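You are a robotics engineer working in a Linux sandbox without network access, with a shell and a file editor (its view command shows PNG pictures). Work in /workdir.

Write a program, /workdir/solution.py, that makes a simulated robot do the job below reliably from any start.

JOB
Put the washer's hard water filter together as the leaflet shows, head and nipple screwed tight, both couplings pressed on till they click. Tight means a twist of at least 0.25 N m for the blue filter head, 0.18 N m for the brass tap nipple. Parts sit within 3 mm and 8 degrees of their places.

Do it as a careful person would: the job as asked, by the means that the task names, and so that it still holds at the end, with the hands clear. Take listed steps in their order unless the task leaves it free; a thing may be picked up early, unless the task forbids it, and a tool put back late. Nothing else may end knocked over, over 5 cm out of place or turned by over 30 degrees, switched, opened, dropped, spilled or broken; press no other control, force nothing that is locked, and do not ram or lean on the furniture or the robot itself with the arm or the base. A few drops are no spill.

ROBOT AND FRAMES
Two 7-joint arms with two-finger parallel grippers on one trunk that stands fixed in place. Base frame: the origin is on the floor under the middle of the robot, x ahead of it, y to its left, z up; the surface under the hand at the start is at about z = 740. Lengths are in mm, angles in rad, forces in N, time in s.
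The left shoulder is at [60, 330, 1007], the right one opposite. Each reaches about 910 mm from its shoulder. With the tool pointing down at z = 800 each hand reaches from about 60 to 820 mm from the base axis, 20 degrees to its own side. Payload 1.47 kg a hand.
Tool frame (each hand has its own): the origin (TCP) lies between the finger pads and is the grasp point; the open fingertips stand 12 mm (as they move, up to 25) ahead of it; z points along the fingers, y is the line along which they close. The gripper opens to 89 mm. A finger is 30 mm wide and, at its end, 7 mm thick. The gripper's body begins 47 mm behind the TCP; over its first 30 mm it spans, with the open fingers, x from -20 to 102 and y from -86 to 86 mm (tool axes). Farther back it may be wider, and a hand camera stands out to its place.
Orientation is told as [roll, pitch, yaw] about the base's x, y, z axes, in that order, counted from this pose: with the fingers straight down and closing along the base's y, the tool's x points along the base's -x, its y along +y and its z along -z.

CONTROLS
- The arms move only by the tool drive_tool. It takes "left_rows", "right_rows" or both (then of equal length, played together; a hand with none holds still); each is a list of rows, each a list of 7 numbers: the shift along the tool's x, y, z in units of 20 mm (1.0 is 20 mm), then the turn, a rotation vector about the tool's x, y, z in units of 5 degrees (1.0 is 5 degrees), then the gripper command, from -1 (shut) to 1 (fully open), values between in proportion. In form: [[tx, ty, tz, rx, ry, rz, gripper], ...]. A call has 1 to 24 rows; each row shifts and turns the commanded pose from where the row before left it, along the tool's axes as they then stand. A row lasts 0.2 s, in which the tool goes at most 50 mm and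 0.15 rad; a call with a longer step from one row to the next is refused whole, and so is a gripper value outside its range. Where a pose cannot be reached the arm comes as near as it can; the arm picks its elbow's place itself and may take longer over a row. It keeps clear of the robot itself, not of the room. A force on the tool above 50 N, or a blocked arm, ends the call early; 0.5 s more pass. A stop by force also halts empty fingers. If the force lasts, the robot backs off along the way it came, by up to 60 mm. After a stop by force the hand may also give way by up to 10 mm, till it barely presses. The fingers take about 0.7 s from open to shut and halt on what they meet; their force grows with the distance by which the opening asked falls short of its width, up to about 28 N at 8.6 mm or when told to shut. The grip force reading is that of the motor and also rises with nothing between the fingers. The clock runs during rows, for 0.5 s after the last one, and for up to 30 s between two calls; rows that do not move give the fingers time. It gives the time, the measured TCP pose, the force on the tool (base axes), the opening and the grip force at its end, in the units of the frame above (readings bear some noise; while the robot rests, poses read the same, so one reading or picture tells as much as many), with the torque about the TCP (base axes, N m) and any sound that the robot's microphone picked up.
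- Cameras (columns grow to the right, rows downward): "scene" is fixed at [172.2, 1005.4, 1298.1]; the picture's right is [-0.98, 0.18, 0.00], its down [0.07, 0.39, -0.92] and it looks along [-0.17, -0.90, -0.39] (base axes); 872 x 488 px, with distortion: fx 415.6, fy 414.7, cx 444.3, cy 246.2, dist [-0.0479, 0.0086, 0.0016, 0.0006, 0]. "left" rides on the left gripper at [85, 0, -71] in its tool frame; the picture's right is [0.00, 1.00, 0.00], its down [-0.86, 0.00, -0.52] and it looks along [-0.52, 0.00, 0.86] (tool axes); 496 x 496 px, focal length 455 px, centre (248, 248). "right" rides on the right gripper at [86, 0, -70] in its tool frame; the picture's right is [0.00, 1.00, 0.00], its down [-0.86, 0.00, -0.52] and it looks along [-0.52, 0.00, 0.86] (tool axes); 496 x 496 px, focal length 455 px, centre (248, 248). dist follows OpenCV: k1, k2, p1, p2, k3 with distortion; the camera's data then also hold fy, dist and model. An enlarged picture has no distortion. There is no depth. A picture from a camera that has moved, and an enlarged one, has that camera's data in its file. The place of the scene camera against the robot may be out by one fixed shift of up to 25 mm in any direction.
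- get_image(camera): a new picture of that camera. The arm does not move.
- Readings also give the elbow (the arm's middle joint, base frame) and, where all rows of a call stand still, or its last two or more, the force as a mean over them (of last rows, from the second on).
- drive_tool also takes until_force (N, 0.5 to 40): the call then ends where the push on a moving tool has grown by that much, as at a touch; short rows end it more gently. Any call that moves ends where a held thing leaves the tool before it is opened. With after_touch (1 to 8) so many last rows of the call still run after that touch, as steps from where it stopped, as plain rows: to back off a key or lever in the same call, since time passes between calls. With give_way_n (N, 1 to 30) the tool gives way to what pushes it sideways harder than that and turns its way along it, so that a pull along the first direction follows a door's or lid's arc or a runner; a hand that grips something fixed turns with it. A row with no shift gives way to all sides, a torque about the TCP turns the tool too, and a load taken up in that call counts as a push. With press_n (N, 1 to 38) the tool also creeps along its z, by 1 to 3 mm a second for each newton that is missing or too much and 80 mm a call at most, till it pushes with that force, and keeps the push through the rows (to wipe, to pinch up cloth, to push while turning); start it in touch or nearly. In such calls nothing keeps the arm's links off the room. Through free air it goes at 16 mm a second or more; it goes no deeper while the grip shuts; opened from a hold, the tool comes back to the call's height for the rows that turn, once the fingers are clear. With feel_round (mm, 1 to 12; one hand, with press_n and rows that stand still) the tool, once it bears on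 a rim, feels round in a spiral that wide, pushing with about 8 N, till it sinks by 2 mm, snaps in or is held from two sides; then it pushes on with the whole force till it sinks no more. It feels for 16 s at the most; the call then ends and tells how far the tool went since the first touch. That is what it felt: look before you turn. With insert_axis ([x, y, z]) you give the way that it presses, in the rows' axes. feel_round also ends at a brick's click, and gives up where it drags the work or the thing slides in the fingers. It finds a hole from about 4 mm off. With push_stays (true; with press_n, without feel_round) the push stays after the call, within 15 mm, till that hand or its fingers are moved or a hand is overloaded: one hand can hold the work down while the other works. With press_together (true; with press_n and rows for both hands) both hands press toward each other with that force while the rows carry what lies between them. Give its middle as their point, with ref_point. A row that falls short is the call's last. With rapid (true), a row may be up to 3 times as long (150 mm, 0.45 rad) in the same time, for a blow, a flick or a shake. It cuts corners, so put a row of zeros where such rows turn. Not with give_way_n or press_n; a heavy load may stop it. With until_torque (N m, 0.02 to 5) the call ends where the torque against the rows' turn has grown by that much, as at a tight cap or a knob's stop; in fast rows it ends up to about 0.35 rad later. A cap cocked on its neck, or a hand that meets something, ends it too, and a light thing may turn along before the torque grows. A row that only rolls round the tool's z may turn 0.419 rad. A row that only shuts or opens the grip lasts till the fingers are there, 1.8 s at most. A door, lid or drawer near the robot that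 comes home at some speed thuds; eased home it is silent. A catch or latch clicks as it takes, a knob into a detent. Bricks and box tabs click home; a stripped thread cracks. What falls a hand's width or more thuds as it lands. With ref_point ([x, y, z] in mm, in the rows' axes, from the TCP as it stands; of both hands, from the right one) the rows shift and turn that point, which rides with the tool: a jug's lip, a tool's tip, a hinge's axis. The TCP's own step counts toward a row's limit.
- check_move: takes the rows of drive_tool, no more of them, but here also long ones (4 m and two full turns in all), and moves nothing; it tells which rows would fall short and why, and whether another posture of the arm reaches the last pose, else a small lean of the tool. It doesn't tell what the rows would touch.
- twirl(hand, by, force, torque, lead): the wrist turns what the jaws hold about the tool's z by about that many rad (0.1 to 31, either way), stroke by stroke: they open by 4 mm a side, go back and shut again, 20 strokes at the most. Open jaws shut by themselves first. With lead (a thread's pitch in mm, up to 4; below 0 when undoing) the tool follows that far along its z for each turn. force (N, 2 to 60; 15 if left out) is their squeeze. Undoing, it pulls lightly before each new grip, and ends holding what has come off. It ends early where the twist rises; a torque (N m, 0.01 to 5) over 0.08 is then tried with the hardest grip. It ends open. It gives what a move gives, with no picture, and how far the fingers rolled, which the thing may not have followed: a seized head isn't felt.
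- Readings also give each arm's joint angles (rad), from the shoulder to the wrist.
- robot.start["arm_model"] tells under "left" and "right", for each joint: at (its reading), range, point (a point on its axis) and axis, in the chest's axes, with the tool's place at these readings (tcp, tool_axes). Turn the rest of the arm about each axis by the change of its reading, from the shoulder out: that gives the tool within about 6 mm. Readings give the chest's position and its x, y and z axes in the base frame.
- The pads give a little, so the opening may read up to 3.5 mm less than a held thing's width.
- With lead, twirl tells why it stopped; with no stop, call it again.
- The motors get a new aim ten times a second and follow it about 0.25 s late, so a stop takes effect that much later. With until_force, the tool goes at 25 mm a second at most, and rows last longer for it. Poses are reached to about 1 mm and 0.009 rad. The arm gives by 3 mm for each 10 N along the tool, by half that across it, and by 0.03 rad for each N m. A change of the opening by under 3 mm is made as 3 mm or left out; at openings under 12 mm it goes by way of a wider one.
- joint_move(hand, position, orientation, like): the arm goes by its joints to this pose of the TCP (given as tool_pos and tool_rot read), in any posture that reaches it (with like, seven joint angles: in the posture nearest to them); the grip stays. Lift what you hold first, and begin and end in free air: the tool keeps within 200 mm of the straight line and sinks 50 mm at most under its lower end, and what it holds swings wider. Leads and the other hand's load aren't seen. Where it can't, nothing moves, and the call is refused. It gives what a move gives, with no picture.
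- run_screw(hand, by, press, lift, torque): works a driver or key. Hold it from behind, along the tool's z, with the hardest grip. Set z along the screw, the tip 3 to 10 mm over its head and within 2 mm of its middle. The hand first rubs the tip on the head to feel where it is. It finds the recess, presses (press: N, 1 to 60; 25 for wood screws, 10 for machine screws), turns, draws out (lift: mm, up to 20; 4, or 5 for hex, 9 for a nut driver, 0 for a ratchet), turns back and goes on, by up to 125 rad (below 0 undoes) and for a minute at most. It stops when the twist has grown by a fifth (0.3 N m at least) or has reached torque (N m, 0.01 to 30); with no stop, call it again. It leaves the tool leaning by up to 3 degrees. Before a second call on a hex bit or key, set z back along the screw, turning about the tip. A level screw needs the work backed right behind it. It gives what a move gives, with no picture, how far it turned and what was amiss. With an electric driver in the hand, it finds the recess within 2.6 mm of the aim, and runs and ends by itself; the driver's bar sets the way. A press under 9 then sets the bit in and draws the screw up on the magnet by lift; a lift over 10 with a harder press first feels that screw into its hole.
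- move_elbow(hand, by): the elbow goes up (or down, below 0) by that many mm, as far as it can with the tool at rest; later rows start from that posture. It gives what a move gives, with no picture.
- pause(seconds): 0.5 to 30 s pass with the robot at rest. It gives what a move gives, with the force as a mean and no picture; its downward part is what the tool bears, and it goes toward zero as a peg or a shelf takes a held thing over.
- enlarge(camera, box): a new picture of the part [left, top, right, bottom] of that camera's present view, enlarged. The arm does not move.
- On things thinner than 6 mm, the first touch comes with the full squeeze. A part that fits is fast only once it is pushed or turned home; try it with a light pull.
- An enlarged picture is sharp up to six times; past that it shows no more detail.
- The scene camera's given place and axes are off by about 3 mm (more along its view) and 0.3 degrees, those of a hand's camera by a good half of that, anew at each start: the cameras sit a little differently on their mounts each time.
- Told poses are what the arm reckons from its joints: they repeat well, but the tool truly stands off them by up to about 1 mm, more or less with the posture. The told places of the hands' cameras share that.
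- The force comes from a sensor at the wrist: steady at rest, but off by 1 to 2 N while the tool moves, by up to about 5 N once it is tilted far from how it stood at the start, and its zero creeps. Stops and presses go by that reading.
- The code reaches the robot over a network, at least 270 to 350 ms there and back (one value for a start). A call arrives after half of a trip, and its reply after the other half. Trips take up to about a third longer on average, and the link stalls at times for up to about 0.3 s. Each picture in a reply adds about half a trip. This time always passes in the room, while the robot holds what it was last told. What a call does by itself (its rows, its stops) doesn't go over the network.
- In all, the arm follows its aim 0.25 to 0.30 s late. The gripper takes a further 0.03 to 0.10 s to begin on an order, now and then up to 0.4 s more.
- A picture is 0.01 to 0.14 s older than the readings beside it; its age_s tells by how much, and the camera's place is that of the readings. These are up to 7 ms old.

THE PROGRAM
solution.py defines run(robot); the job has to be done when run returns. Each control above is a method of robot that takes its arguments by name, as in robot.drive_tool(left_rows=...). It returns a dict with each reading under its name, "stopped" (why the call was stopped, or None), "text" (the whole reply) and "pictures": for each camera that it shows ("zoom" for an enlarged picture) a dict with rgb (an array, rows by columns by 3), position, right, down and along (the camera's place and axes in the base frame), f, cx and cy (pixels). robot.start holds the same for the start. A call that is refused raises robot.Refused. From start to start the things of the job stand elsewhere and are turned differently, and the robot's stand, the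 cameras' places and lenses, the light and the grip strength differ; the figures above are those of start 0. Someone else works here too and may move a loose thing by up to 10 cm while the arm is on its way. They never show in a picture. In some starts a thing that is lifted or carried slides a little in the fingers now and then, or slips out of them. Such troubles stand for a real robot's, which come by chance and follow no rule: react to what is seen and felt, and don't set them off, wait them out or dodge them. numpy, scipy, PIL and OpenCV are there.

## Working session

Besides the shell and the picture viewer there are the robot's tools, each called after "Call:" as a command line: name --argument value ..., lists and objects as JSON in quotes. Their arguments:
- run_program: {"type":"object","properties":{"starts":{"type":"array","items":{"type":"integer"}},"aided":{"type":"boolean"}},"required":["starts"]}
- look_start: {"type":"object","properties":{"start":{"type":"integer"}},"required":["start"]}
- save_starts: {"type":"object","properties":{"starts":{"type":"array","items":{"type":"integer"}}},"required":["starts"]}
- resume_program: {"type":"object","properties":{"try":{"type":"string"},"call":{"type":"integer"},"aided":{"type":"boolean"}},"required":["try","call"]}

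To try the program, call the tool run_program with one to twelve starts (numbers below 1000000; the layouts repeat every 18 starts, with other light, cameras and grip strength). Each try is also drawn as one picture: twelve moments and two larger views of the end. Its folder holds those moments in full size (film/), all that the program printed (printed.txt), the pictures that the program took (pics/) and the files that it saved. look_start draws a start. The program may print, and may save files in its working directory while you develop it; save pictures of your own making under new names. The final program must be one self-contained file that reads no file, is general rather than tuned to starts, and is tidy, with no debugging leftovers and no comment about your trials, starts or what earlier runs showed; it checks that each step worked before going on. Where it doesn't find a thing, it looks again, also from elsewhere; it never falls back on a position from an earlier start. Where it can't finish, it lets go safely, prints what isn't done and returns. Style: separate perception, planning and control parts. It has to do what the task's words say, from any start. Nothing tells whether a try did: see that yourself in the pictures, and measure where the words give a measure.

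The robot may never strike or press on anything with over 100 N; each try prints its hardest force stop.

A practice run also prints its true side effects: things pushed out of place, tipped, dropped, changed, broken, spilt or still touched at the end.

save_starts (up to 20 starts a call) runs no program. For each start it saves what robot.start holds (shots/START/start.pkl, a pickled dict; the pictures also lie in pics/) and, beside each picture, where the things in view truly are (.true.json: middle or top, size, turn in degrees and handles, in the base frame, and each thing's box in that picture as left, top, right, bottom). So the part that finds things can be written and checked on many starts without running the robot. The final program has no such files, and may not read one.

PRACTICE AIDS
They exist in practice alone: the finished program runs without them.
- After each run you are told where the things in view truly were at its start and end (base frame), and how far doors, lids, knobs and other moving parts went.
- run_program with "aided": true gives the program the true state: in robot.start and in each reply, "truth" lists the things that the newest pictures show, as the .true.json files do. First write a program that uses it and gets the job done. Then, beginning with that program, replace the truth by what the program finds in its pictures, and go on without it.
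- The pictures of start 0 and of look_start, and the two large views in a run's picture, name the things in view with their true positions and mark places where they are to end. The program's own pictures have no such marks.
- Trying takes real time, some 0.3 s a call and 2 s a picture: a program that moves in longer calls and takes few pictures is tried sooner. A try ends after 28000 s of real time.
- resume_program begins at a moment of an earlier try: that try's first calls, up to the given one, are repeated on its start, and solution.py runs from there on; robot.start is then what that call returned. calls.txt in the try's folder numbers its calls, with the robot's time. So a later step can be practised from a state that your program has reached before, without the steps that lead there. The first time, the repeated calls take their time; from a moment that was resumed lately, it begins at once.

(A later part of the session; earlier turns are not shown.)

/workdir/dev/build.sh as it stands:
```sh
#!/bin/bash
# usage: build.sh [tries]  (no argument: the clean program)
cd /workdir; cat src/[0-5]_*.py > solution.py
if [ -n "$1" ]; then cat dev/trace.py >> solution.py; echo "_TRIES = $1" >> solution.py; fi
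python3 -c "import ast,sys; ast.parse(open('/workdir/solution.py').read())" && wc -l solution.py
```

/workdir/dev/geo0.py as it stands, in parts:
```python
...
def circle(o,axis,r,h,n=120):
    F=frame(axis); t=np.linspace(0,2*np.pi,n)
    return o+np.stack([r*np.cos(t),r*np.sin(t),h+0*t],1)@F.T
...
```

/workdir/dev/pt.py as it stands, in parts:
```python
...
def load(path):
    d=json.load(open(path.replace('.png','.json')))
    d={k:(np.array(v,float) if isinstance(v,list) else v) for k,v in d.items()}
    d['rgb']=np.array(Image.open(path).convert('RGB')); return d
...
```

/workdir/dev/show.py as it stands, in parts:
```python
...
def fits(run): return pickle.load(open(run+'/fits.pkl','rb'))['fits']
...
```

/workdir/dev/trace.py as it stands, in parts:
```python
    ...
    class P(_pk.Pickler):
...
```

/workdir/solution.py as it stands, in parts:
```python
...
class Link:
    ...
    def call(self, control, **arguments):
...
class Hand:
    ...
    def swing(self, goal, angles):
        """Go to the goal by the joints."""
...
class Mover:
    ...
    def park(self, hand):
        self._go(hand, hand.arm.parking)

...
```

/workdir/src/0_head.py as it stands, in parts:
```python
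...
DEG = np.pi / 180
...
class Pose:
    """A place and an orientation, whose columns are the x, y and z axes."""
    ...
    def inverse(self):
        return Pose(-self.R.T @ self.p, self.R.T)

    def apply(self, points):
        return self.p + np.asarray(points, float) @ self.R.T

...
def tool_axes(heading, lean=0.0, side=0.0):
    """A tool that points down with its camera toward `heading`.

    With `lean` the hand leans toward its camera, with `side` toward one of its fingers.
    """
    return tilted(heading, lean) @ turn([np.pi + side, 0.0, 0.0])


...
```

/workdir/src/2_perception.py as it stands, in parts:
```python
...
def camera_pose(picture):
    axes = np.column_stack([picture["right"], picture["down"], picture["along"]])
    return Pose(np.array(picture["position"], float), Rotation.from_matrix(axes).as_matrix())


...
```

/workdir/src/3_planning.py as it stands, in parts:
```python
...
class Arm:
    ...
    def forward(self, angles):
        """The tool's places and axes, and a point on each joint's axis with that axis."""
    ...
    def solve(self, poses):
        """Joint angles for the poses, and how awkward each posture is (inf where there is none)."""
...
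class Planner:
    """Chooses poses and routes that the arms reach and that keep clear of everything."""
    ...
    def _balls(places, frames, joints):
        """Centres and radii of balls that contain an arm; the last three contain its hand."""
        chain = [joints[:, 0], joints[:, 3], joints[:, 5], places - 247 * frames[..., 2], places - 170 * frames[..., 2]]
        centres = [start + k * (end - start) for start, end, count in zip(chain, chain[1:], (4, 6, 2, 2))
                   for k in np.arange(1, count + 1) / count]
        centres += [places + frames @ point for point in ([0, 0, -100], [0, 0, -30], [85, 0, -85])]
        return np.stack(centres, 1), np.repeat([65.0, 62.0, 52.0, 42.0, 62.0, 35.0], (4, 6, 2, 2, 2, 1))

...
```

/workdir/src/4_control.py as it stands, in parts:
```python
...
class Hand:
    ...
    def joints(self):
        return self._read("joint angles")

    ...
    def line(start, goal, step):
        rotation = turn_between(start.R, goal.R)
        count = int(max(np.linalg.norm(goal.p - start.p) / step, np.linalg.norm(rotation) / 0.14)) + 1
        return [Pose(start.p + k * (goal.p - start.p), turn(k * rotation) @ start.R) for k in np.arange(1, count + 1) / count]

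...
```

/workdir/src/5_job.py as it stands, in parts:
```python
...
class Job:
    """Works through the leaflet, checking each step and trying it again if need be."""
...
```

```bash
cd /workdir && cat > /tmp/t4.py <<'EOF'
import pickle,glob,re
for f in sorted(glob.glob('/workdir/src/[0-5]_*.py')): exec(compile(open(f).read(),f,'exec'))
np.set_printoptions(precision=1,suppress=True,linewidth=200)
class R: start=pickle.load(open('/workdir/shots/8/start.pkl','rb'))
job=Job(R); arm=job.planner.hands[1].arm
def info(q):
    pl,fr,pts,ax=arm.forward(q); c,r=Planner._balls(pl,fr,pts); return pl,pts[:,3],(c[...,1]-r).min(1),ax[:,3]
print('start elbow',R.start['right_elbow'],info(np.array([R.start['right_joint angles']]))[1], arm.points)
for p,h,stop in (([389.3,-115.7,940.7],176,[405.8,-189.0,971.1]),):
    q=arm.solve([Pose(np.array(p),tool_axes(h*DEG,24*DEG))])[0][0]
    Q=np.linspace(q,arm.parked[0],11); pl,el,y,ax=info(Q)
    for a in zip(Q,pl,el,y): print(*a)
# all poses of the right arm in batches 24, 29: least y of the arm's balls minus the wall
for run in sorted(glob.glob('/workdir/runs/02[49]_*')):
    wall=pickle.load(open(run+'/fits.pkl','rb'))['room'][1]; P=[];n=[]
    for l in open(run+'/log.txt'):
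        m=re.match(r'\s*(\d+)\s+[\d.]+\s+R joint \[(.*?)\] h(\S+) l(\S+) dq(\S+)',l)
        if m and float(m[5])<.2: P.append(Pose(np.array(eval('['+m[2]+']')),tool_axes(float(m[3])*DEG,float(m[4])*DEG))); n.append(m[1])
    q,c=arm.solve(P); pl,el,y,_=info(q); i=np.argsort(el[:,1])[:2]
    print(run[-2:],wall,[(n[k],pl[k].round().tolist(),el[k].round().tolist(),round(el[k,1]-wall)) for k in i])
EOF
python3 /tmp/t4.py
```

```text
start elbow [-8.1, -89.9, 1169.9] [[  -8.3  -90.6 1170.1]] [[  59.9 -330.1 1007.1]
 [  59.9 -330.1 1007.1]
 [ -49.9  -92.2 1138.2]
 [  -8.2  -90.6 1170.1]
 [ 293.9 -251.7 1247.7]
 [ 293.9 -251.7 1247.7]
 [ 355.  -297.  1150.7]]
[ 0.7 -0.4  0.   2.6 -0.5  0.7 -2.1] [ 389.3 -115.6  940.7] [   3.9 -375.8 1295.8] -440.7879222536357
[ 0.6 -0.5  0.   2.6 -0.4  0.8 -2. ] [ 400.7 -154.1  956.5] [ -10.5 -378.3 1292.2] -443.3054554987247
[ 0.5 -0.5  0.   2.6 -0.4  0.9 -2. ] [ 405.2 -191.8  971.7] [ -25.5 -378.6 1288. ] -443.58202329655353
[ 0.4 -0.6  0.   2.6 -0.3  1.  -1.9] [ 403.4 -227.4  986.5] [ -40.8 -376.5 1283.3] -441.545969687279
[ 0.3 -0.6  0.   2.5 -0.3  1.  -1.9] [ 396.  -260.1 1000.8] [ -56.1 -372.2 1277.9] -437.1666670235269
[ 0.3 -0.7  0.   2.5 -0.2  1.1 -1.8] [ 383.7 -289.  1014.6] [ -71.  -365.5 1272. ] -430.45512581472764
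[ 0.2 -0.7  0.   2.5 -0.2  1.2 -1.8] [ 367.5 -313.7 1028.1] [ -85.2 -356.5 1265.6] -421.46390238547974
[ 0.1 -0.7  0.   2.5 -0.1  1.3 -1.7] [ 348.3 -333.7 1041.4] [ -98.5 -345.3 1258.6] -410.2863057613089
[ 0.  -0.8  0.   2.5 -0.1  1.4 -1.7] [ 326.8 -348.9 1054.4] [-110.5 -332.1 1251.1] -408.1525875513733
[-0.1 -0.8  0.   2.4 -0.   1.5 -1.6] [ 303.8 -359.3 1067.3] [-121.  -316.9 1243. ] -419.8467471723803
[-0.2 -0.9  0.   2.4  0.   1.6 -1.6] [ 280. -365. 1080.] [-129.7 -300.1 1234.5] -426.9618209591686
31 -542.5 [('276', [461.0, -344.0, 800.0], [204.0, -397.0, 1259.0], 146), ('275', [461.0, -344.0, 835.0], [183.0, -388.0, 1272.0], 154)]
32 -492.5 [('14', [329.0, -117.0, 1171.0], [-3.0, -387.0, 1292.0], 105), ('312', [395.0, -391.0, 835.0], [164.0, -342.0, 1286.0], 150)]
33 -497.5 [('13', [328.0, -114.0, 1171.0], [-1.0, -386.0, 1293.0], 111), ('328', [540.0, -222.0, 797.0], [259.0, -365.0, 1225.0], 133)]
34 -492.5 [('277', [560.0, -305.0, 799.0], [260.0, -391.0, 1219.0], 101), ('14', [329.0, -115.0, 1171.0], [-2.0, -387.0, 1293.0], 106)]
35 -492.5 [('80', [342.0, -205.0, 1031.0], [-82.0, -404.0, 1258.0], 88), ('13', [328.0, -117.0, 1172.0], [-3.0, -387.0, 1292.0], 105)]
36 -592.5 [('12', [328.0, -118.0, 1172.0], [-3.0, -387.0, 1292.0], 205), ('220', [549.0, -494.0, 845.0], [191.0, -374.0, 1271.0], 218)]
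37 -492.5 [('409', [560.0, -302.0, 798.0], [265.0, -397.0, 1212.0], 96), ('13', [328.0, -116.0, 1171.0], [-3.0, -387.0, 1292.0], 105)]
38 -492.5 [('13', [328.0, -118.0, 1171.0], [-3.0, -387.0, 1292.0], 105), ('324', [520.0, -301.0, 800.0], [236.0, -387.0, 1240.0], 106)]
39 -492.5 [('299', [432.0, -375.0, 835.0], [207.0, -400.0, 1256.0], 93), ('300', [433.0, -374.0, 875.0], [189.0, -392.0, 1268.0], 100)]
40 -592.5 [('280', [599.0, -301.0, 793.0], [296.0, -412.0, 1169.0], 180), ('227', [690.0, -492.0, 845.0], [289.0, -389.0, 1188.0], 203)]
41 -497.5 [('247', [329.0, -117.0, 1171.0], [-3.0, -387.0, 1292.0], 110), ('315', [328.0, -117.0, 1172.0], [-3.0, -387.0, 1292.0], 110)]
42 -542.5 [('361', [560.0, -342.0, 798.0], [263.0, -411.0, 1209.0], 131), ('360', [560.0, -342.0, 925.0], [214.0, -395.0, 1253.0], 148)]
43 -492.5 [('344', [560.0, -300.0, 798.0], [263.0, -394.0, 1215.0], 98), ('14', [328.0, -115.0, 1171.0], [-2.0, -387.0, 1293.0], 106)]
44 -497.5 [('13', [328.0, -116.0, 1171.0], [-3.0, -387.0, 1292.0], 110), ('344', [389.0, -115.0, 968.0], [-4.0, -384.0, 1293.0], 113)]
45 -492.5 [('16', [328.0, -115.0, 1171.0], [-2.0, -387.0, 1293.0], 106), ('23', [309.0, -333.0, 1171.0], [-107.0, -340.0, 1253.0], 153)]
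46 -487.5 [('282', [324.0, -91.0, 953.0], [15.0, -394.0, 1294.0], 94), ('185', [323.0, -92.0, 942.0], [18.0, -389.0, 1296.0], 98)]
47 -542.5 [('10', [328.0, -116.0, 1172.0], [-3.0, -387.0, 1292.0], 156), ('34', [340.0, -245.0, 925.0], [-51.0, -364.0, 1281.0], 178)]
48 -592.5 [('260', [541.0, -481.0, 831.0], [321.0, -456.0, 1073.0], 136), ('261', [538.0, -481.0, 867.0], [318.0, -455.0, 1088.0], 137)]
54 -592.5 [('368', [470.0, -404.0, 799.0], [185.0, -426.0, 1259.0], 166), ('367', [470.0, -404.0, 875.0], [137.0, -390.0, 1288.0], 202)]
56 -497.5 [('15', [328.0, -117.0, 1171.0], [-3.0, -388.0, 1292.0], 110), ('292', [501.0, -303.0, 800.0], [223.0, -382.0, 1251.0], 115)]
```

```bash
cd /workdir && cat > /tmp/t5.py <<'EOF'
import pickle,glob,re
from PIL import Image
for f in sorted(glob.glob('/workdir/src/[0-5]_*.py')): exec(compile(open(f).read(),f,'exec'))
ims=[]
for l in (8,10,3,5,12,14):
    class R: start=pickle.load(open(f'/workdir/shots/{l}/start.pkl','rb'))
    job=Job(R); pic=R.start['pictures']['scene']; cam=camera_pose(pic); K=np.array([[pic['f'],0,pic['cx']],[0,pic.get('fy',pic['f']),pic['cy']],[0,0,1]])
    pr=lambda P:cv2.projectPoints(cam.inverse().apply(np.array(P)),np.zeros(3),np.zeros(3),K,np.array(pic.get('dist',[0]*5),float))[0][:,0]
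    k=4; im=cv2.resize(pic['rgb'][...,:3].copy(),None,fx=k,fy=k,interpolation=cv2.INTER_CUBIC)
    h=job.planner.hands[0]; pl,fr,pts,ax=h.arm.forward(h.joints[None]); pts=pts[0]; ax=ax[0]
    for d in range(-120,121,30):
        p=(pr([pts[3]+d*ax[3]])[0]*k).astype(int); cv2.circle(im,tuple(map(int,p)),3,(255,0,0) if d>0 else (0,0,255) if d<0 else (0,255,0),-1)
    for a,b in ((1,3),(3,5)):
        p=(pr([pts[a],pts[b]])*k).astype(int); cv2.line(im,tuple(map(int,p[0])),tuple(map(int,p[1])),(255,0,255),1)
    c=(pr([(2*pts[3]+pts[5])/3])[0]*k).astype(int); im=np.pad(im,((500,500),(500,500),(0,0))); ims.append(cv2.resize(im[c[1]:c[1]+1000,c[0]:c[0]+1000],(450,450),interpolation=cv2.INTER_AREA)); print(l,ax[3].round(2),cam.p,pts[3].round())
print(job.planner.hands[1].arm.forward(job.planner.hands[1].arm.parked)[3][0,3].round(2))
Image.fromarray(np.vstack([np.hstack(ims[:3]),np.hstack(ims[3:])])).save('/tmp/a.png')
EOF
python3 /tmp/t5.py
```

```text
8 [0.5  0.87 0.  ] [-828.9  459.8 1948.9] [  83.  315. 1304.]
10 [ 0.45  0.89 -0.05] [ -29.   -62.9 2296.8] [  61.  345. 1304.]
3 [0.5  0.87 0.  ] [ -16.5   -3.  1474.1] [  80.  317. 1304.]
5 [0.67 0.74 0.01] [ 106.7  174.4 2245.9] [  74.  313. 1304.]
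12 [ 0.7   0.71 -0.02] [-1211.2   568.4  1499.1] [ 157.  242. 1274.]
14 [0.49 0.87 0.  ] [  49.4 1120.5 1260.3] [  76.  320. 1304.]
[0.16 0.99 0.  ]
```

View /tmp/a.png

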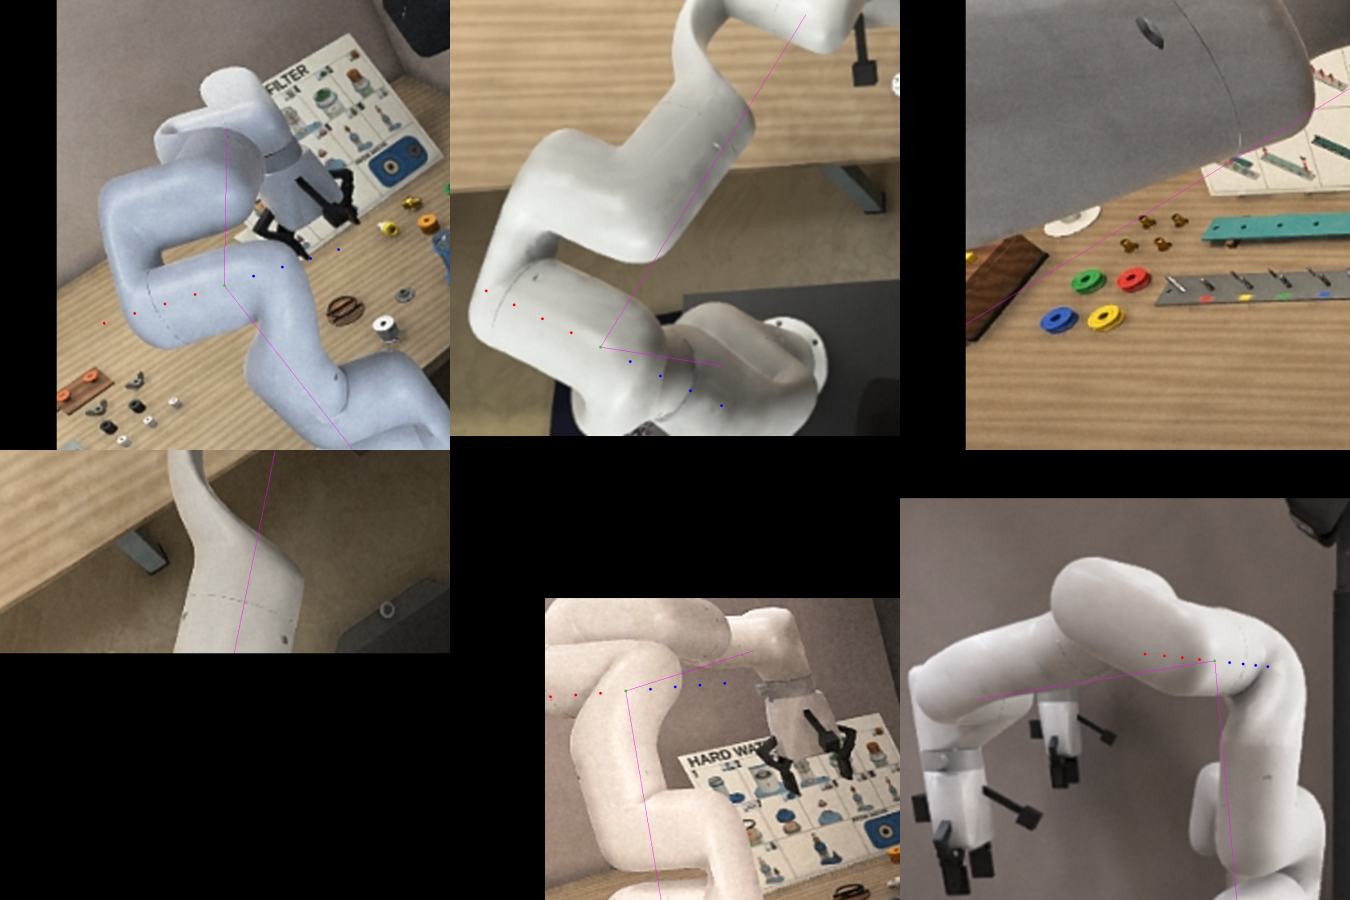

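```bash
cd /workdir && cat > /tmp/x4.py <<'EOF'
def _EXP(job):
    L,R=job.planner.hands
    job.mover.park(L)
    def go(p):
        try: R.swing(p,R.arm.solve([p])[0][0])
        except Trouble as e: print("STOP",str(e)[:60])
        r=R.link.reading; print(r["right_tool_pos"],r["right_elbow"],r["right_joint angles"],[l for l in r["text"].split("\n") if "leant" in l])
    go(R.arm.parking)
    go(Pose(np.array([450,-115.7,1040.7]),tool_axes(176*DEG,10*DEG)))
    go(Pose(np.array([389.3,-115.7,940.7]),tool_axes(176*DEG,24*DEG)))
    go(R.arm.parking)
    R.link.call("get_image",camera="scene")
    R.link.call("enlarge",camera="scene",box=[300,0,600,200])
EOF
dev/build.sh 3; cat /tmp/x4.py >> solution.py
```

```text
2235 solution.py
```

Call:
run_program --starts '[44]' --aided true

```text
start 44: the program ran to its end; ended at 13 s after 7 calls; force stops 0; side effects: none; picture: runs/030_start44/film.png
truly, at the start (base frame, mm): clear filter bowl middle [521.0, -108.0, 791.0], turned -37.0 degrees; steel strainer middle [558.0, 8.0, 746.0], turned 129.0 degrees; white pleated cartridge middle [495.0, 92.0, 758.0], turned 153.0 degrees; green divider middle [734.0, -261.0, 746.0], turned -144.0 degrees; orange descaler cartridge middle [668.0, -148.0, 753.0], turned 153.0 degrees; black sealing ring middle [622.0, 102.0, 755.0], turned -98.0 degrees; red screen washer middle [744.0, -356.0, 747.0], turned -15.0 degrees; blue filter head middle [631.0, -274.0, 755.0], turned 87.0 degrees; brass tap nipple middle [756.0, -174.0, 754.0], turned -119.0 degrees; yellow hose coupling middle [738.0, -93.0, 752.0], turned 1.0 degrees; grey hose coupling middle [505.0, -295.0, 752.0], turned -115.0 degrees; wooden ring rest middle [622.0, 102.0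, 746.0], turned -98.0 degrees
truly, at the end (base frame, mm): clear filter bowl middle [521.0, -108.0, 791.0], turned -37.0 degrees; steel strainer middle [558.0, 8.0, 746.0], turned 129.0 degrees; white pleated cartridge middle [495.0, 92.0, 758.0], turned 153.0 degrees; green divider middle [734.0, -261.0, 746.0], turned -144.0 degrees; orange descaler cartridge middle [668.0, -148.0, 753.0], turned 153.0 degrees; black sealing ring middle [622.0, 102.0, 755.0], turned -98.0 degrees; red screen washer middle [744.0, -356.0, 747.0], turned -15.0 degrees; blue filter head middle [631.0, -274.0, 755.0], turned 87.0 degrees; brass tap nipple middle [756.0, -174.0, 754.0], turned -119.0 degrees; yellow hose coupling middle [738.0, -93.0, 752.0], turned 1.0 degrees; grey hose coupling middle [505.0, -295.0, 752.0], turned -115.0 degrees; wooden ring rest middle [622.0, 102.0, 746.0], turned -98.0 degrees
[279.4, -365.1, 1080.2] [-130.9, -307.2, 1234.0] [-0.124, -0.878, -0.021, 2.405, -0.014, 1.618, -1.534] []
[450.2, -114.4, 1040.3] [48.1, -337.0, 1303.8] [0.539, -0.225, 0.014, 2.107, -0.113, 1.122, -2.477] []
[389.5, -115.6, 940.1] [3.9, -375.0, 1296.1] [0.682, -0.421, 0.002, 2.637, -0.468, 0.665, -2.054] []
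STOP stopped (right hand): the arm was blocked (forearm on someth
[405.5, -196.4, 973.5] [-34.8, -368.1, 1287.1] [0.422, -0.527, 0.075, 2.597, -0.318, 0.846, -1.981] ['the right forearm leant on something, up to 43 N']
```

```bash
cd /workdir && ls runs/030_start44/pics; python3 - <<'EOF'
from PIL import Image; import glob,numpy as np
F=sorted(f for f in glob.glob('/workdir/runs/030_start44/pics/*.png') if '000_' not in f)
a,b=[Image.open(f).convert('RGB') for f in F[-2:]]; b=b.resize((732,488))
Image.fromarray(np.hstack([np.array(a),np.array(b)])).save('/tmp/a.png')
EOF
```

```text
000_left.json
000_left.png
000_right.json
000_right.png
000_scene.json
000_scene.png
008_scene.json
008_scene.png
009_zoom.json
009_zoom.png
```

View /tmp/a.png

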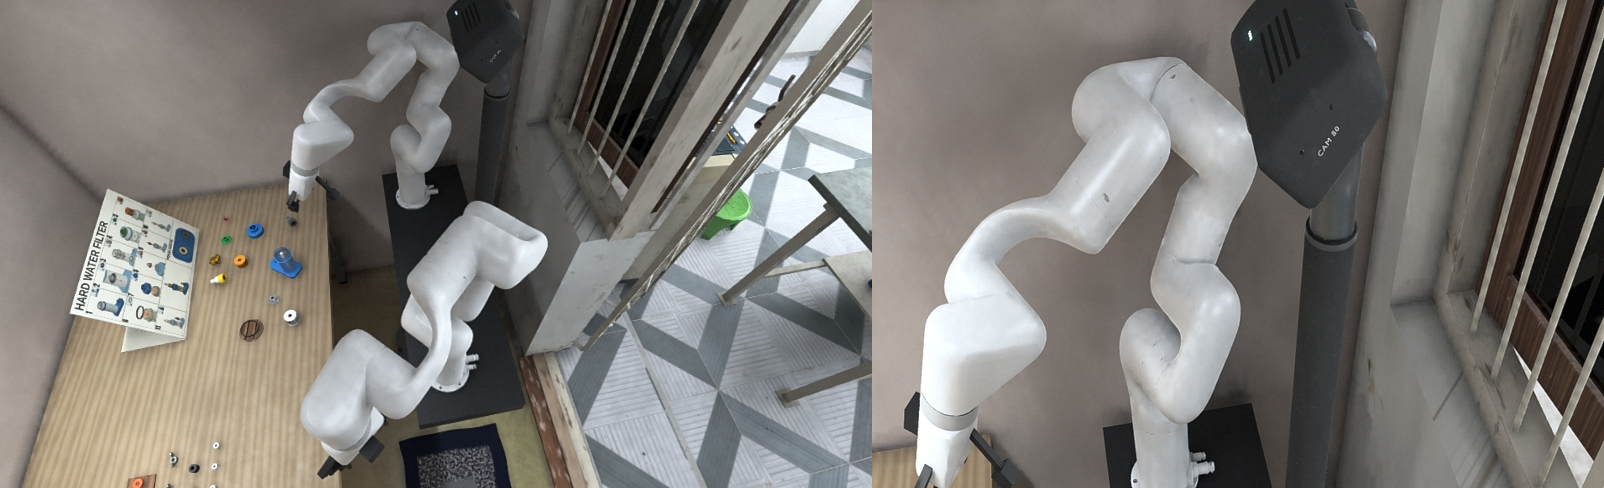

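```bash
cd /workdir; wc -l src/*.py; cat src/0_head.py src/1_parts.py
```

```text
   127 src/0_head.py
   271 src/1_parts.py
   485 src/2_perception.py
   514 src/3_planning.py
   571 src/4_control.py
   132 src/5_job.py
  2100 total
"""Put the washer's hard water filter together, in the order of its leaflet.

Sections: geometry, the parts, perception, planning, control, the job.
Lengths are in mm and angles in rad; places are in the base frame unless said otherwise.
"""
from contextlib import suppress
from dataclasses import dataclass, field, replace
from functools import cached_property, lru_cache
from itertools import cycle, islice, product
from operator import attrgetter

import cv2
import numpy as np
from scipy import ndimage
from scipy.optimize import least_squares
from scipy.spatial.transform import Rotation

# =====================================================================================
# Geometry
# =====================================================================================

TABLE = 740.0
UP = np.array([0.0, 0.0, 1.0])
TOOL_DOWN = np.diag([-1.0, 1.0, -1.0])
DEG = np.pi / 180


class Trouble(Exception):
    """Something did not go as planned; the step may be tried again."""


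class NoWay(Trouble):
    """The planner finds no way to do it."""


class Hidden(Trouble):
    """What marks a seat does not show in the picture."""


class Replan(Trouble):
    """A close look showed a thing otherwise than it was planned for."""


def unit(v):
    v = np.asarray(v, float)
    return v / np.maximum(np.linalg.norm(v, axis=-1, keepdims=True), 1e-12)


def level(heading):
    """The level unit vector with this heading."""
    return np.array([np.cos(heading), np.sin(heading), 0.0])


def heading_of(v):
    return float(np.arctan2(v[1], v[0]))


def wrap(angle):
    return (angle + np.pi) % (2 * np.pi) - np.pi


def at_height(point, z):
    return np.array([point[0], point[1], z], float)


def level_distance(a, b):
    return float(np.hypot(a[0] - b[0], a[1] - b[1]))


def turn(rotation_vector):
    return Rotation.from_rotvec(rotation_vector).as_matrix()


def turn_between(start, end):
    """The rotation vector, in base axes, that takes one orientation to another."""
    return Rotation.from_matrix(end @ start.T).as_rotvec()


def angle_between(a, b):
    return float(np.arccos(np.clip(unit(a) @ unit(b), -1, 1)))


@dataclass(frozen=True)
class Pose:
    """A place and an orientation, whose columns are the x, y and z axes."""

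    p: np.ndarray
    R: np.ndarray

    def __matmul__(self, other):
        return Pose(self.p + self.R @ other.p, self.R @ other.R)

    def inverse(self):
        return Pose(-self.R.T @ self.p, self.R.T)

    def apply(self, points):
        return self.p + np.asarray(points, float) @ self.R.T

    def shifted(self, by):
        return Pose(self.p + by, self.R)

    def rolled(self, angle):
        return Pose(self.p, self.R @ turn(angle * UP))

    @property
    def z(self):
        return self.R[:, 2]


def tilted(heading, tilt=0.0):
    """The orientation whose z axis leans by `tilt` from the vertical toward `heading`."""
    return turn(heading * UP) @ turn([0.0, tilt, 0.0])


def tool_axes(heading, lean=0.0, side=0.0):
    """A tool that points down with its camera toward `heading`.

    With `lean` the hand leans toward its camera, with `side` toward one of its fingers.
    """
    return tilted(heading, lean) @ turn([np.pi + side, 0.0, 0.0])


def finger_reach(opening):
    """How far the fingertips stand ahead of the TCP; they swing on parallel links."""
    return np.sqrt(55.0 ** 2 - (np.asarray(opening) / 2 - 9.04) ** 2) - 30.04


# =====================================================================================
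# The parts
# =====================================================================================

PAINTS = ("blue", "green", "red", "orange", "brass", "yellow", "white", "steel", "grey", "black", "wood")
BLUE, GREEN, RED, ORANGE, BRASS, YELLOW, WHITE, STEEL, GREY, BLACK, WOOD = range(len(PAINTS))
ANY = -1


@dataclass
class Features:
    """What a shape shows to an eye: points on edges, on painted faces and just outside it."""

    edges: np.ndarray
    tangents: np.ndarray
    faces: np.ndarray
    paints: np.ndarray
    fringe: np.ndarray

    def moved(self, pose):
        return Features(pose.apply(self.edges), self.tangents @ pose.R.T,
                        pose.apply(self.faces), self.paints, pose.apply(self.fringe))

    def kept(self, test):
        edge, face = test(self.edges), test(self.faces)
        return Features(self.edges[edge], self.tangents[edge], self.faces[face], self.paints[face],
                        self.fringe[test(self.fringe)])

    @staticmethod
    def joined(pieces):
        return Features(*(np.concatenate(arrays) for arrays in zip(*(vars(p).values() for p in pieces))))


class Solid:
    """A solid of revolution about z.

    Its outline is a loop of (radius, height, paint): outward along the bottom, up the outside
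    and back. The paint is that of the face which starts at that corner.
    """

    GRID = 0.1
    STEPS = np.concatenate([np.arange(0.5, 4, 0.5), np.arange(4, 64, 1.2)])

    def __init__(self, *outline):
        self.corners = np.array([corner[:2] for corner in outline], float)
        self.paints = np.array([corner[2] for corner in outline])
        self.sides = np.roll(self.corners, -1, 0) - self.corners
        self.normals = unit(self.sides[:, ::-1] * [1, -1])
        self.radius, self.height = self.corners.max(0)
        self.filled = np.zeros((int(self.height / self.GRID) + 20, int(self.radius / self.GRID) + 20), np.uint8)
        cv2.fillPoly(self.filled, [np.round((self.corners + [0, 1]) / self.GRID).astype(np.int32)], 1)
        self.filled = cv2.erode(self.filled, np.ones((3, 3), np.uint8))

    def contains(self, points):
        rows = np.clip((points[..., 2] + 1) / self.GRID + 0.5, 0, self.filled.shape[0] - 1)
        columns = np.minimum(np.hypot(points[..., 0], points[..., 1]) / self.GRID + 0.5, self.filled.shape[1] - 1)
        return self.filled[rows.astype(int), columns.astype(int)] > 0

    def hides(self, points, eye, steps=STEPS):
        """Which points lie behind the solid; all in its own frame."""
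        return self.contains(points[:, None] + unit(eye - points)[:, None] * steps[:, None]).any(1)

    def depth_below(self, axis):
        """How far the solid reaches below its origin when its axis points this way."""
        return float(np.max(self.corners[:, 0] * np.hypot(axis[0], axis[1]) - self.corners[:, 1] * axis[2]))

    def features(self, pose, eye):
        sight = eye - pose.p
        across = unit(np.cross(pose.z, sight + 1e-6))
        facing = Pose(pose.p, np.column_stack([np.cross(across, pose.z), across, pose.z]))
        bearing = round(angle_between(sight, pose.z) / (2 * DEG))
        return self._seen_from(bearing, round(8 * np.log(np.linalg.norm(sight)))).moved(facing)

    @lru_cache(maxsize=4000)
    def _seen_from(self, bearing, remoteness):
        eye = np.exp(remoteness / 8) * np.array([np.sin(2 * DEG * bearing) + 1e-6, 0, np.cos(2 * DEG * bearing)])
        edges, tangents = self._edges(eye)
        faces, paints = self._faces(eye)
        middle = UP * self.height / 2
        outward = unit(np.cross(tangents, eye - edges))
        outward *= np.sign(np.sum(outward * (edges - middle), 1))[:, None]
        fringe = (edges + 3 * outward)[::2]
        fringe = fringe[~self.hides(fringe, eye, np.arange(-60, 60, 1.0))]
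        return Features(edges, tangents, faces, paints, fringe).kept(lambda points: ~self.hides(points, eye))

    def _facing(self, side, radius, height, angles, eye):
        return self.normals[side, 0] * (eye[0] * np.cos(angles) - radius) + self.normals[side, 1] * (eye[2] - height)

    @staticmethod
    def around(radius, height, angles):
        return np.stack(np.broadcast_arrays(radius * np.cos(angles), radius * np.sin(angles), height), -1)

    def _edges(self, eye, spacing=1.3):
        points, tangents = [], []
        for i, (radius, height) in enumerate(self.corners):
            if radius > 1:
                angles = np.linspace(0, 2 * np.pi, int(2 * np.pi * radius / spacing), endpoint=False)
                before, after = (self._facing(side, radius, height, angles, eye) > 0 for side in (i - 1, i))
                sharp = self.normals[i - 1] @ self.normals[i] < 0.8 or self.paints[i - 1] != self.paints[i]
                angles = angles[(before ^ after) | (before & after & sharp)]
                points.append(self.around(radius, height, angles))
                tangents.append(self.around(1.0, 0.0, angles + np.pi / 2))
            (outward, upward), length = self.normals[i], np.linalg.norm(self.sides[i])
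            if outward > 0.1 and length > 1.5:
                cosine = (outward * radius - upward * (eye[2] - height)) / (outward * eye[0])
                for angle in (np.arccos(cosine), -np.arccos(cosine)) if abs(cosine) < 1 else ():
                    along = self.corners[i] + np.arange(spacing / 2, length, spacing)[:, None] * unit(self.sides[i])
                    points.append(self.around(along[:, 0], along[:, 1], angle))
                    tangents.append(self.around(*unit(self.sides[i]), np.full(len(along), angle)))
        return np.concatenate(points), np.concatenate(tangents)

    def _faces(self, eye, count=900):
        areas = (self.corners[:, 0] + self.sides[:, 0] / 2) * np.linalg.norm(self.sides, axis=1)
        chance = np.random.default_rng(0)
        side = chance.choice(len(areas), count, p=areas / areas.sum())
        radius, height = (self.corners[side] + chance.uniform(0.1, 0.9, (count, 1)) * self.sides[side]).T
        angles = chance.uniform(0, 2 * np.pi, count)
        seen = self._facing(side, radius, height, angles, eye) > chance.random(count) * np.linalg.norm(eye)
        seen &= self.paints[side] != ANY
        return self.around(radius, height, angles)[seen], self.paints[side][seen]


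def bossed_disc(paint):
    return Solid((5.6, 0, paint), (19, 0, paint), (19, 2.8, paint), (9, 2.8, paint), (9, 12, paint), (5.6, 12, ANY))


def cartridge(height, paint, side):
    return Solid((6.2, 0, paint), (18.5, 0, side), (18.5, height, paint), (6.2, height, ANY),
                 (5.5, height - 1, ANY), (5.5, 1, ANY))


def coupling(collar, body):
    return Solid((7.6, 0, collar), (13.2, 0, collar), (13.2, 17, collar), (11.1, 17, body), (11.1, 27, body),
                 (6.3, 31, body), (6.6, 36, body), (5.9, 46, body), (4, 46, ANY), (4, 18, ANY), (7.6, 18, ANY))


@dataclass(frozen=True, eq=False)
class Part:
    """A part of the filter. Its origin is the middle of its bottom face, as it is to be fitted."""

    name: str
    shape: Solid
    key_paint: int
    width: float = 0.0  # between the fingers when it is taken upright
    tips: float = 0.0  # height of the fingertips over its origin in that grip
    girth: float = 0.0  # between the fingers when it is taken lying
    lies_at: tuple = ()  # tilts at which it can rest on its side
    reversible: bool = False


STRAINER = Part("steel strainer", bossed_disc(STEEL), STEEL, 18.0, 5.5)
WHITE_CARTRIDGE = Part("white cartridge", cartridge(36, WHITE, STEEL), WHITE, 37.0, 22.0, 37.0, (90 * DEG,), True)
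DIVIDER = Part("green divider", bossed_disc(GREEN), GREEN, 18.0, 5.5)
ORANGE_CARTRIDGE = Part("orange cartridge", cartridge(26, ORANGE, ORANGE), ORANGE, 37.0, 13.0, 37.0, (90 * DEG,), True)
RING = Part("sealing ring", Solid((23.8, 0, BLACK), (27.5, 0, BLACK), (27.5, 5, BLACK), (23.8, 5, BLACK)),
            BLACK, 9.0, -0.5, reversible=True)
HEAD = Part("filter head", Solid((23.5, 0, BLUE), (27.5, 0, BLUE), (27.5, 18.4, BLUE), (25.8, 20, BLUE),
                                 (14.6, 20, BLUE), (14.6, 31, BLUE), (11.2, 31, BLUE), (10.5, 30, BLUE),
                                 (10.5, 20, ANY), (0, 20, ANY), (0, 14, ANY), (23.5, 14, BLUE)),
            BLUE, 55.0, 4.0, 55.0, (90 * DEG,))
WASHER = Part("screen washer", Solid((0, 0, RED), (9.9, 0, RED), (9.9, 2.9, RED), (5.7, 2.9, ANY), (5.7, 11, ANY),
                                     (4.6, 13, ANY), (2.5, 14, ANY), (0, 14, ANY)),
              RED, 11.4, 5.5, 19.8, (112 * DEG,))
NIPPLE = Part("tap nipple", Solid((4, 0, BRASS), (9.9, 0, BRASS), (9.9, 11, BRASS), (14, 11, BRASS),
                                  (14, 21.6, BRASS), (7, 21.6, BRASS), (7, 36.8, BRASS), (5.8, 38, BRASS),
                                  (4, 38, ANY)),
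              BRASS, 28.0, 12.0, 28.0, (92 * DEG, 114 * DEG, 70 * DEG))
YELLOW_COUPLING = Part("yellow coupling", coupling(YELLOW, WHITE), YELLOW, 22.2, 18.5, 26.4, (100 * DEG,))
GREY_COUPLING = Part("grey coupling", coupling(GREY, GREY), GREY, 22.2, 18.5, 26.4, (100 * DEG,))

REST_HEIGHT, REST_RADIUS = 13.0, 36.0
RING_BORE = 23.8
RING_WALL = 23.4  # from the ring's middle to the middle of a grip on its wall
BASE_HEIGHT, BASE_HALF_WIDTH, BASE_BACK, BASE_FRONT = 12.0, 29.0, -34.0, 74.0
SPIGOT_PLACE, SPIGOT_TOP = 56.0, 28.0
FLANGE_HEIGHT, ROD_HEIGHT, NECK_TOP, PORT_TOP = 83.0, 98.8, 102.0, 122.0
SPIGOT = Part("spigot", Solid((0, 0, ANY), (7, 0, BLUE), (7, 14.8, BLUE), (5.8, 16, BLUE), (3.8, 16, BLACK), (0, 16, ANY)), WOOD)
FLANGE = Part("flange", Solid((23, 0, BLUE), (27.5, 0, BLUE), (27.5, 3, BLUE), (23, 3, ANY)), BLUE)
ROD = Part("rod", Solid((0, 0, ANY), (5, 0, ANY), (5, 1, WHITE), (3.2, 3, WHITE), (0, 3, ANY)), WHITE)
TUBE = Solid((0, 0, ANY), (23, 0, ANY), (23, 72, ANY), (0, 72, ANY))


class BowlShape:
    """The bowl: its origin is under the tube's axis and its x axis points to the spigot."""

    radius, height = 27.5, NECK_TOP

    def __init__(self):
        angles = np.linspace(0, np.pi / 2, 14)
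        corners = [(BASE_FRONT, 1, 20.0), (BASE_BACK, 1, 14.0), (BASE_BACK, -1, 14.0), (BASE_FRONT, -1, 20.0)]
        loop = np.concatenate([
            np.array([x - np.sign(x) * r, y * (BASE_HALF_WIDTH - r), 0]) + Solid.around(r, 0.0, angles + i * np.pi / 2)
            for i, (x, y, r) in enumerate(corners)])
        loop = np.vstack([loop, loop[:1]])
        lengths = np.concatenate([[0], np.cumsum(np.linalg.norm(np.diff(loop, axis=0), axis=1))])
        self.rim = np.column_stack([np.interp(np.arange(0, lengths[-1], 1.6), lengths, c) for c in loop.T])
        self.along = unit(np.roll(self.rim, -1, 0) - np.roll(self.rim, 1, 0))
        self.deck = np.array([(x, y, BASE_HEIGHT) for x in np.arange(-26, 66, 5.0) for y in np.arange(-22.5, 23, 5)])

    def features(self, pose, eye):
        eye = pose.inverse().apply(eye)
        outward = np.cross(self.along, UP)
        near = np.sum(outward * (eye - self.rim), 1) > 0
        outline = self.rim + np.where(near, 0.5, BASE_HEIGHT - 0.5)[:, None] * UP
        base = Features(outline, self.along, self.deck, np.full(len(self.deck), BLUE), (outline + 4 * outward)[::2])
        foot = UP * BASE_HEIGHT
        spigot = SPIGOT.shape.features(Pose(foot + [SPIGOT_PLACE, 0, 0], np.eye(3)), eye)
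        low = Features.joined([base, replace(spigot, fringe=spigot.fringe[:0])])
        low = low.kept(lambda points: ~TUBE.hides(points - foot, eye - foot, np.arange(0, 150, 3.0)))
        flange = FLANGE.shape.features(Pose(UP * FLANGE_HEIGHT, np.eye(3)), eye)
        return Features.joined([low, replace(flange, fringe=flange.fringe[:0])]).moved(pose)


BOWL = Part("filter bowl", BowlShape(), BLUE, 55.0, 74.0)


@dataclass(frozen=True)
class Step:
    """A step of the leaflet. The heights are those of the part's origin over the table."""

    part: Part
    mouth: float  # where it meets the rim of its seat
    lodged: float  # how far the hand can lower it without force
    home: float
    pitch: float = 0.0  # of its thread
    twist: float = 0.0  # N m to tighten it with
    clicks: bool = False

    @property
    def drops_in(self):
        """Whether the part falls into a hollow when it is let go."""
        return not (self.pitch or self.clicks or self.part is RING)


LEAFLET = (
    Step(STRAINER, NECK_TOP, NECK_TOP - STRAINER.tips, 12.0),
    Step(WHITE_CARTRIDGE, NECK_TOP, NECK_TOP - WHITE_CARTRIDGE.tips, 24.0),
    Step(DIVIDER, NECK_TOP, NECK_TOP - DIVIDER.tips, 60.0),
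    Step(ORANGE_CARTRIDGE, NECK_TOP, NECK_TOP - ORANGE_CARTRIDGE.tips, 72.0),
    Step(RING, NECK_TOP, NECK_TOP - RING.tips, 86.0),
    Step(HEAD, NECK_TOP, 100.0, 91.0, pitch=3.0, twist=0.45),
    Step(WASHER, PORT_TOP, PORT_TOP - WASHER.tips, 110.5),
    Step(NIPPLE, PORT_TOP, 120.0, 113.0, pitch=1.8, twist=0.3),
    Step(YELLOW_COUPLING, 151.0, 146.0, 135.0, clicks=True),
    Step(GREY_COUPLING, SPIGOT_TOP, 23.0, 12.0, clicks=True),
)


@dataclass(frozen=True)
class Thing:
    """A part where it is believed to be; `match` tells how well a picture bore that out."""

    part: Part
    pose: Pose
    match: float = 0.0

    @property
    def middle(self):
        return self.pose.p + self.pose.z * self.part.shape.height / 2

    @property
    def tilt(self):
        return angle_between(self.pose.z, UP)

    @property
    def heading(self):
        """Where the top of a thing on the table leans to, or where the bowl's spigot is."""
        return heading_of(np.cross(self.pose.R[:, 1], UP))
```

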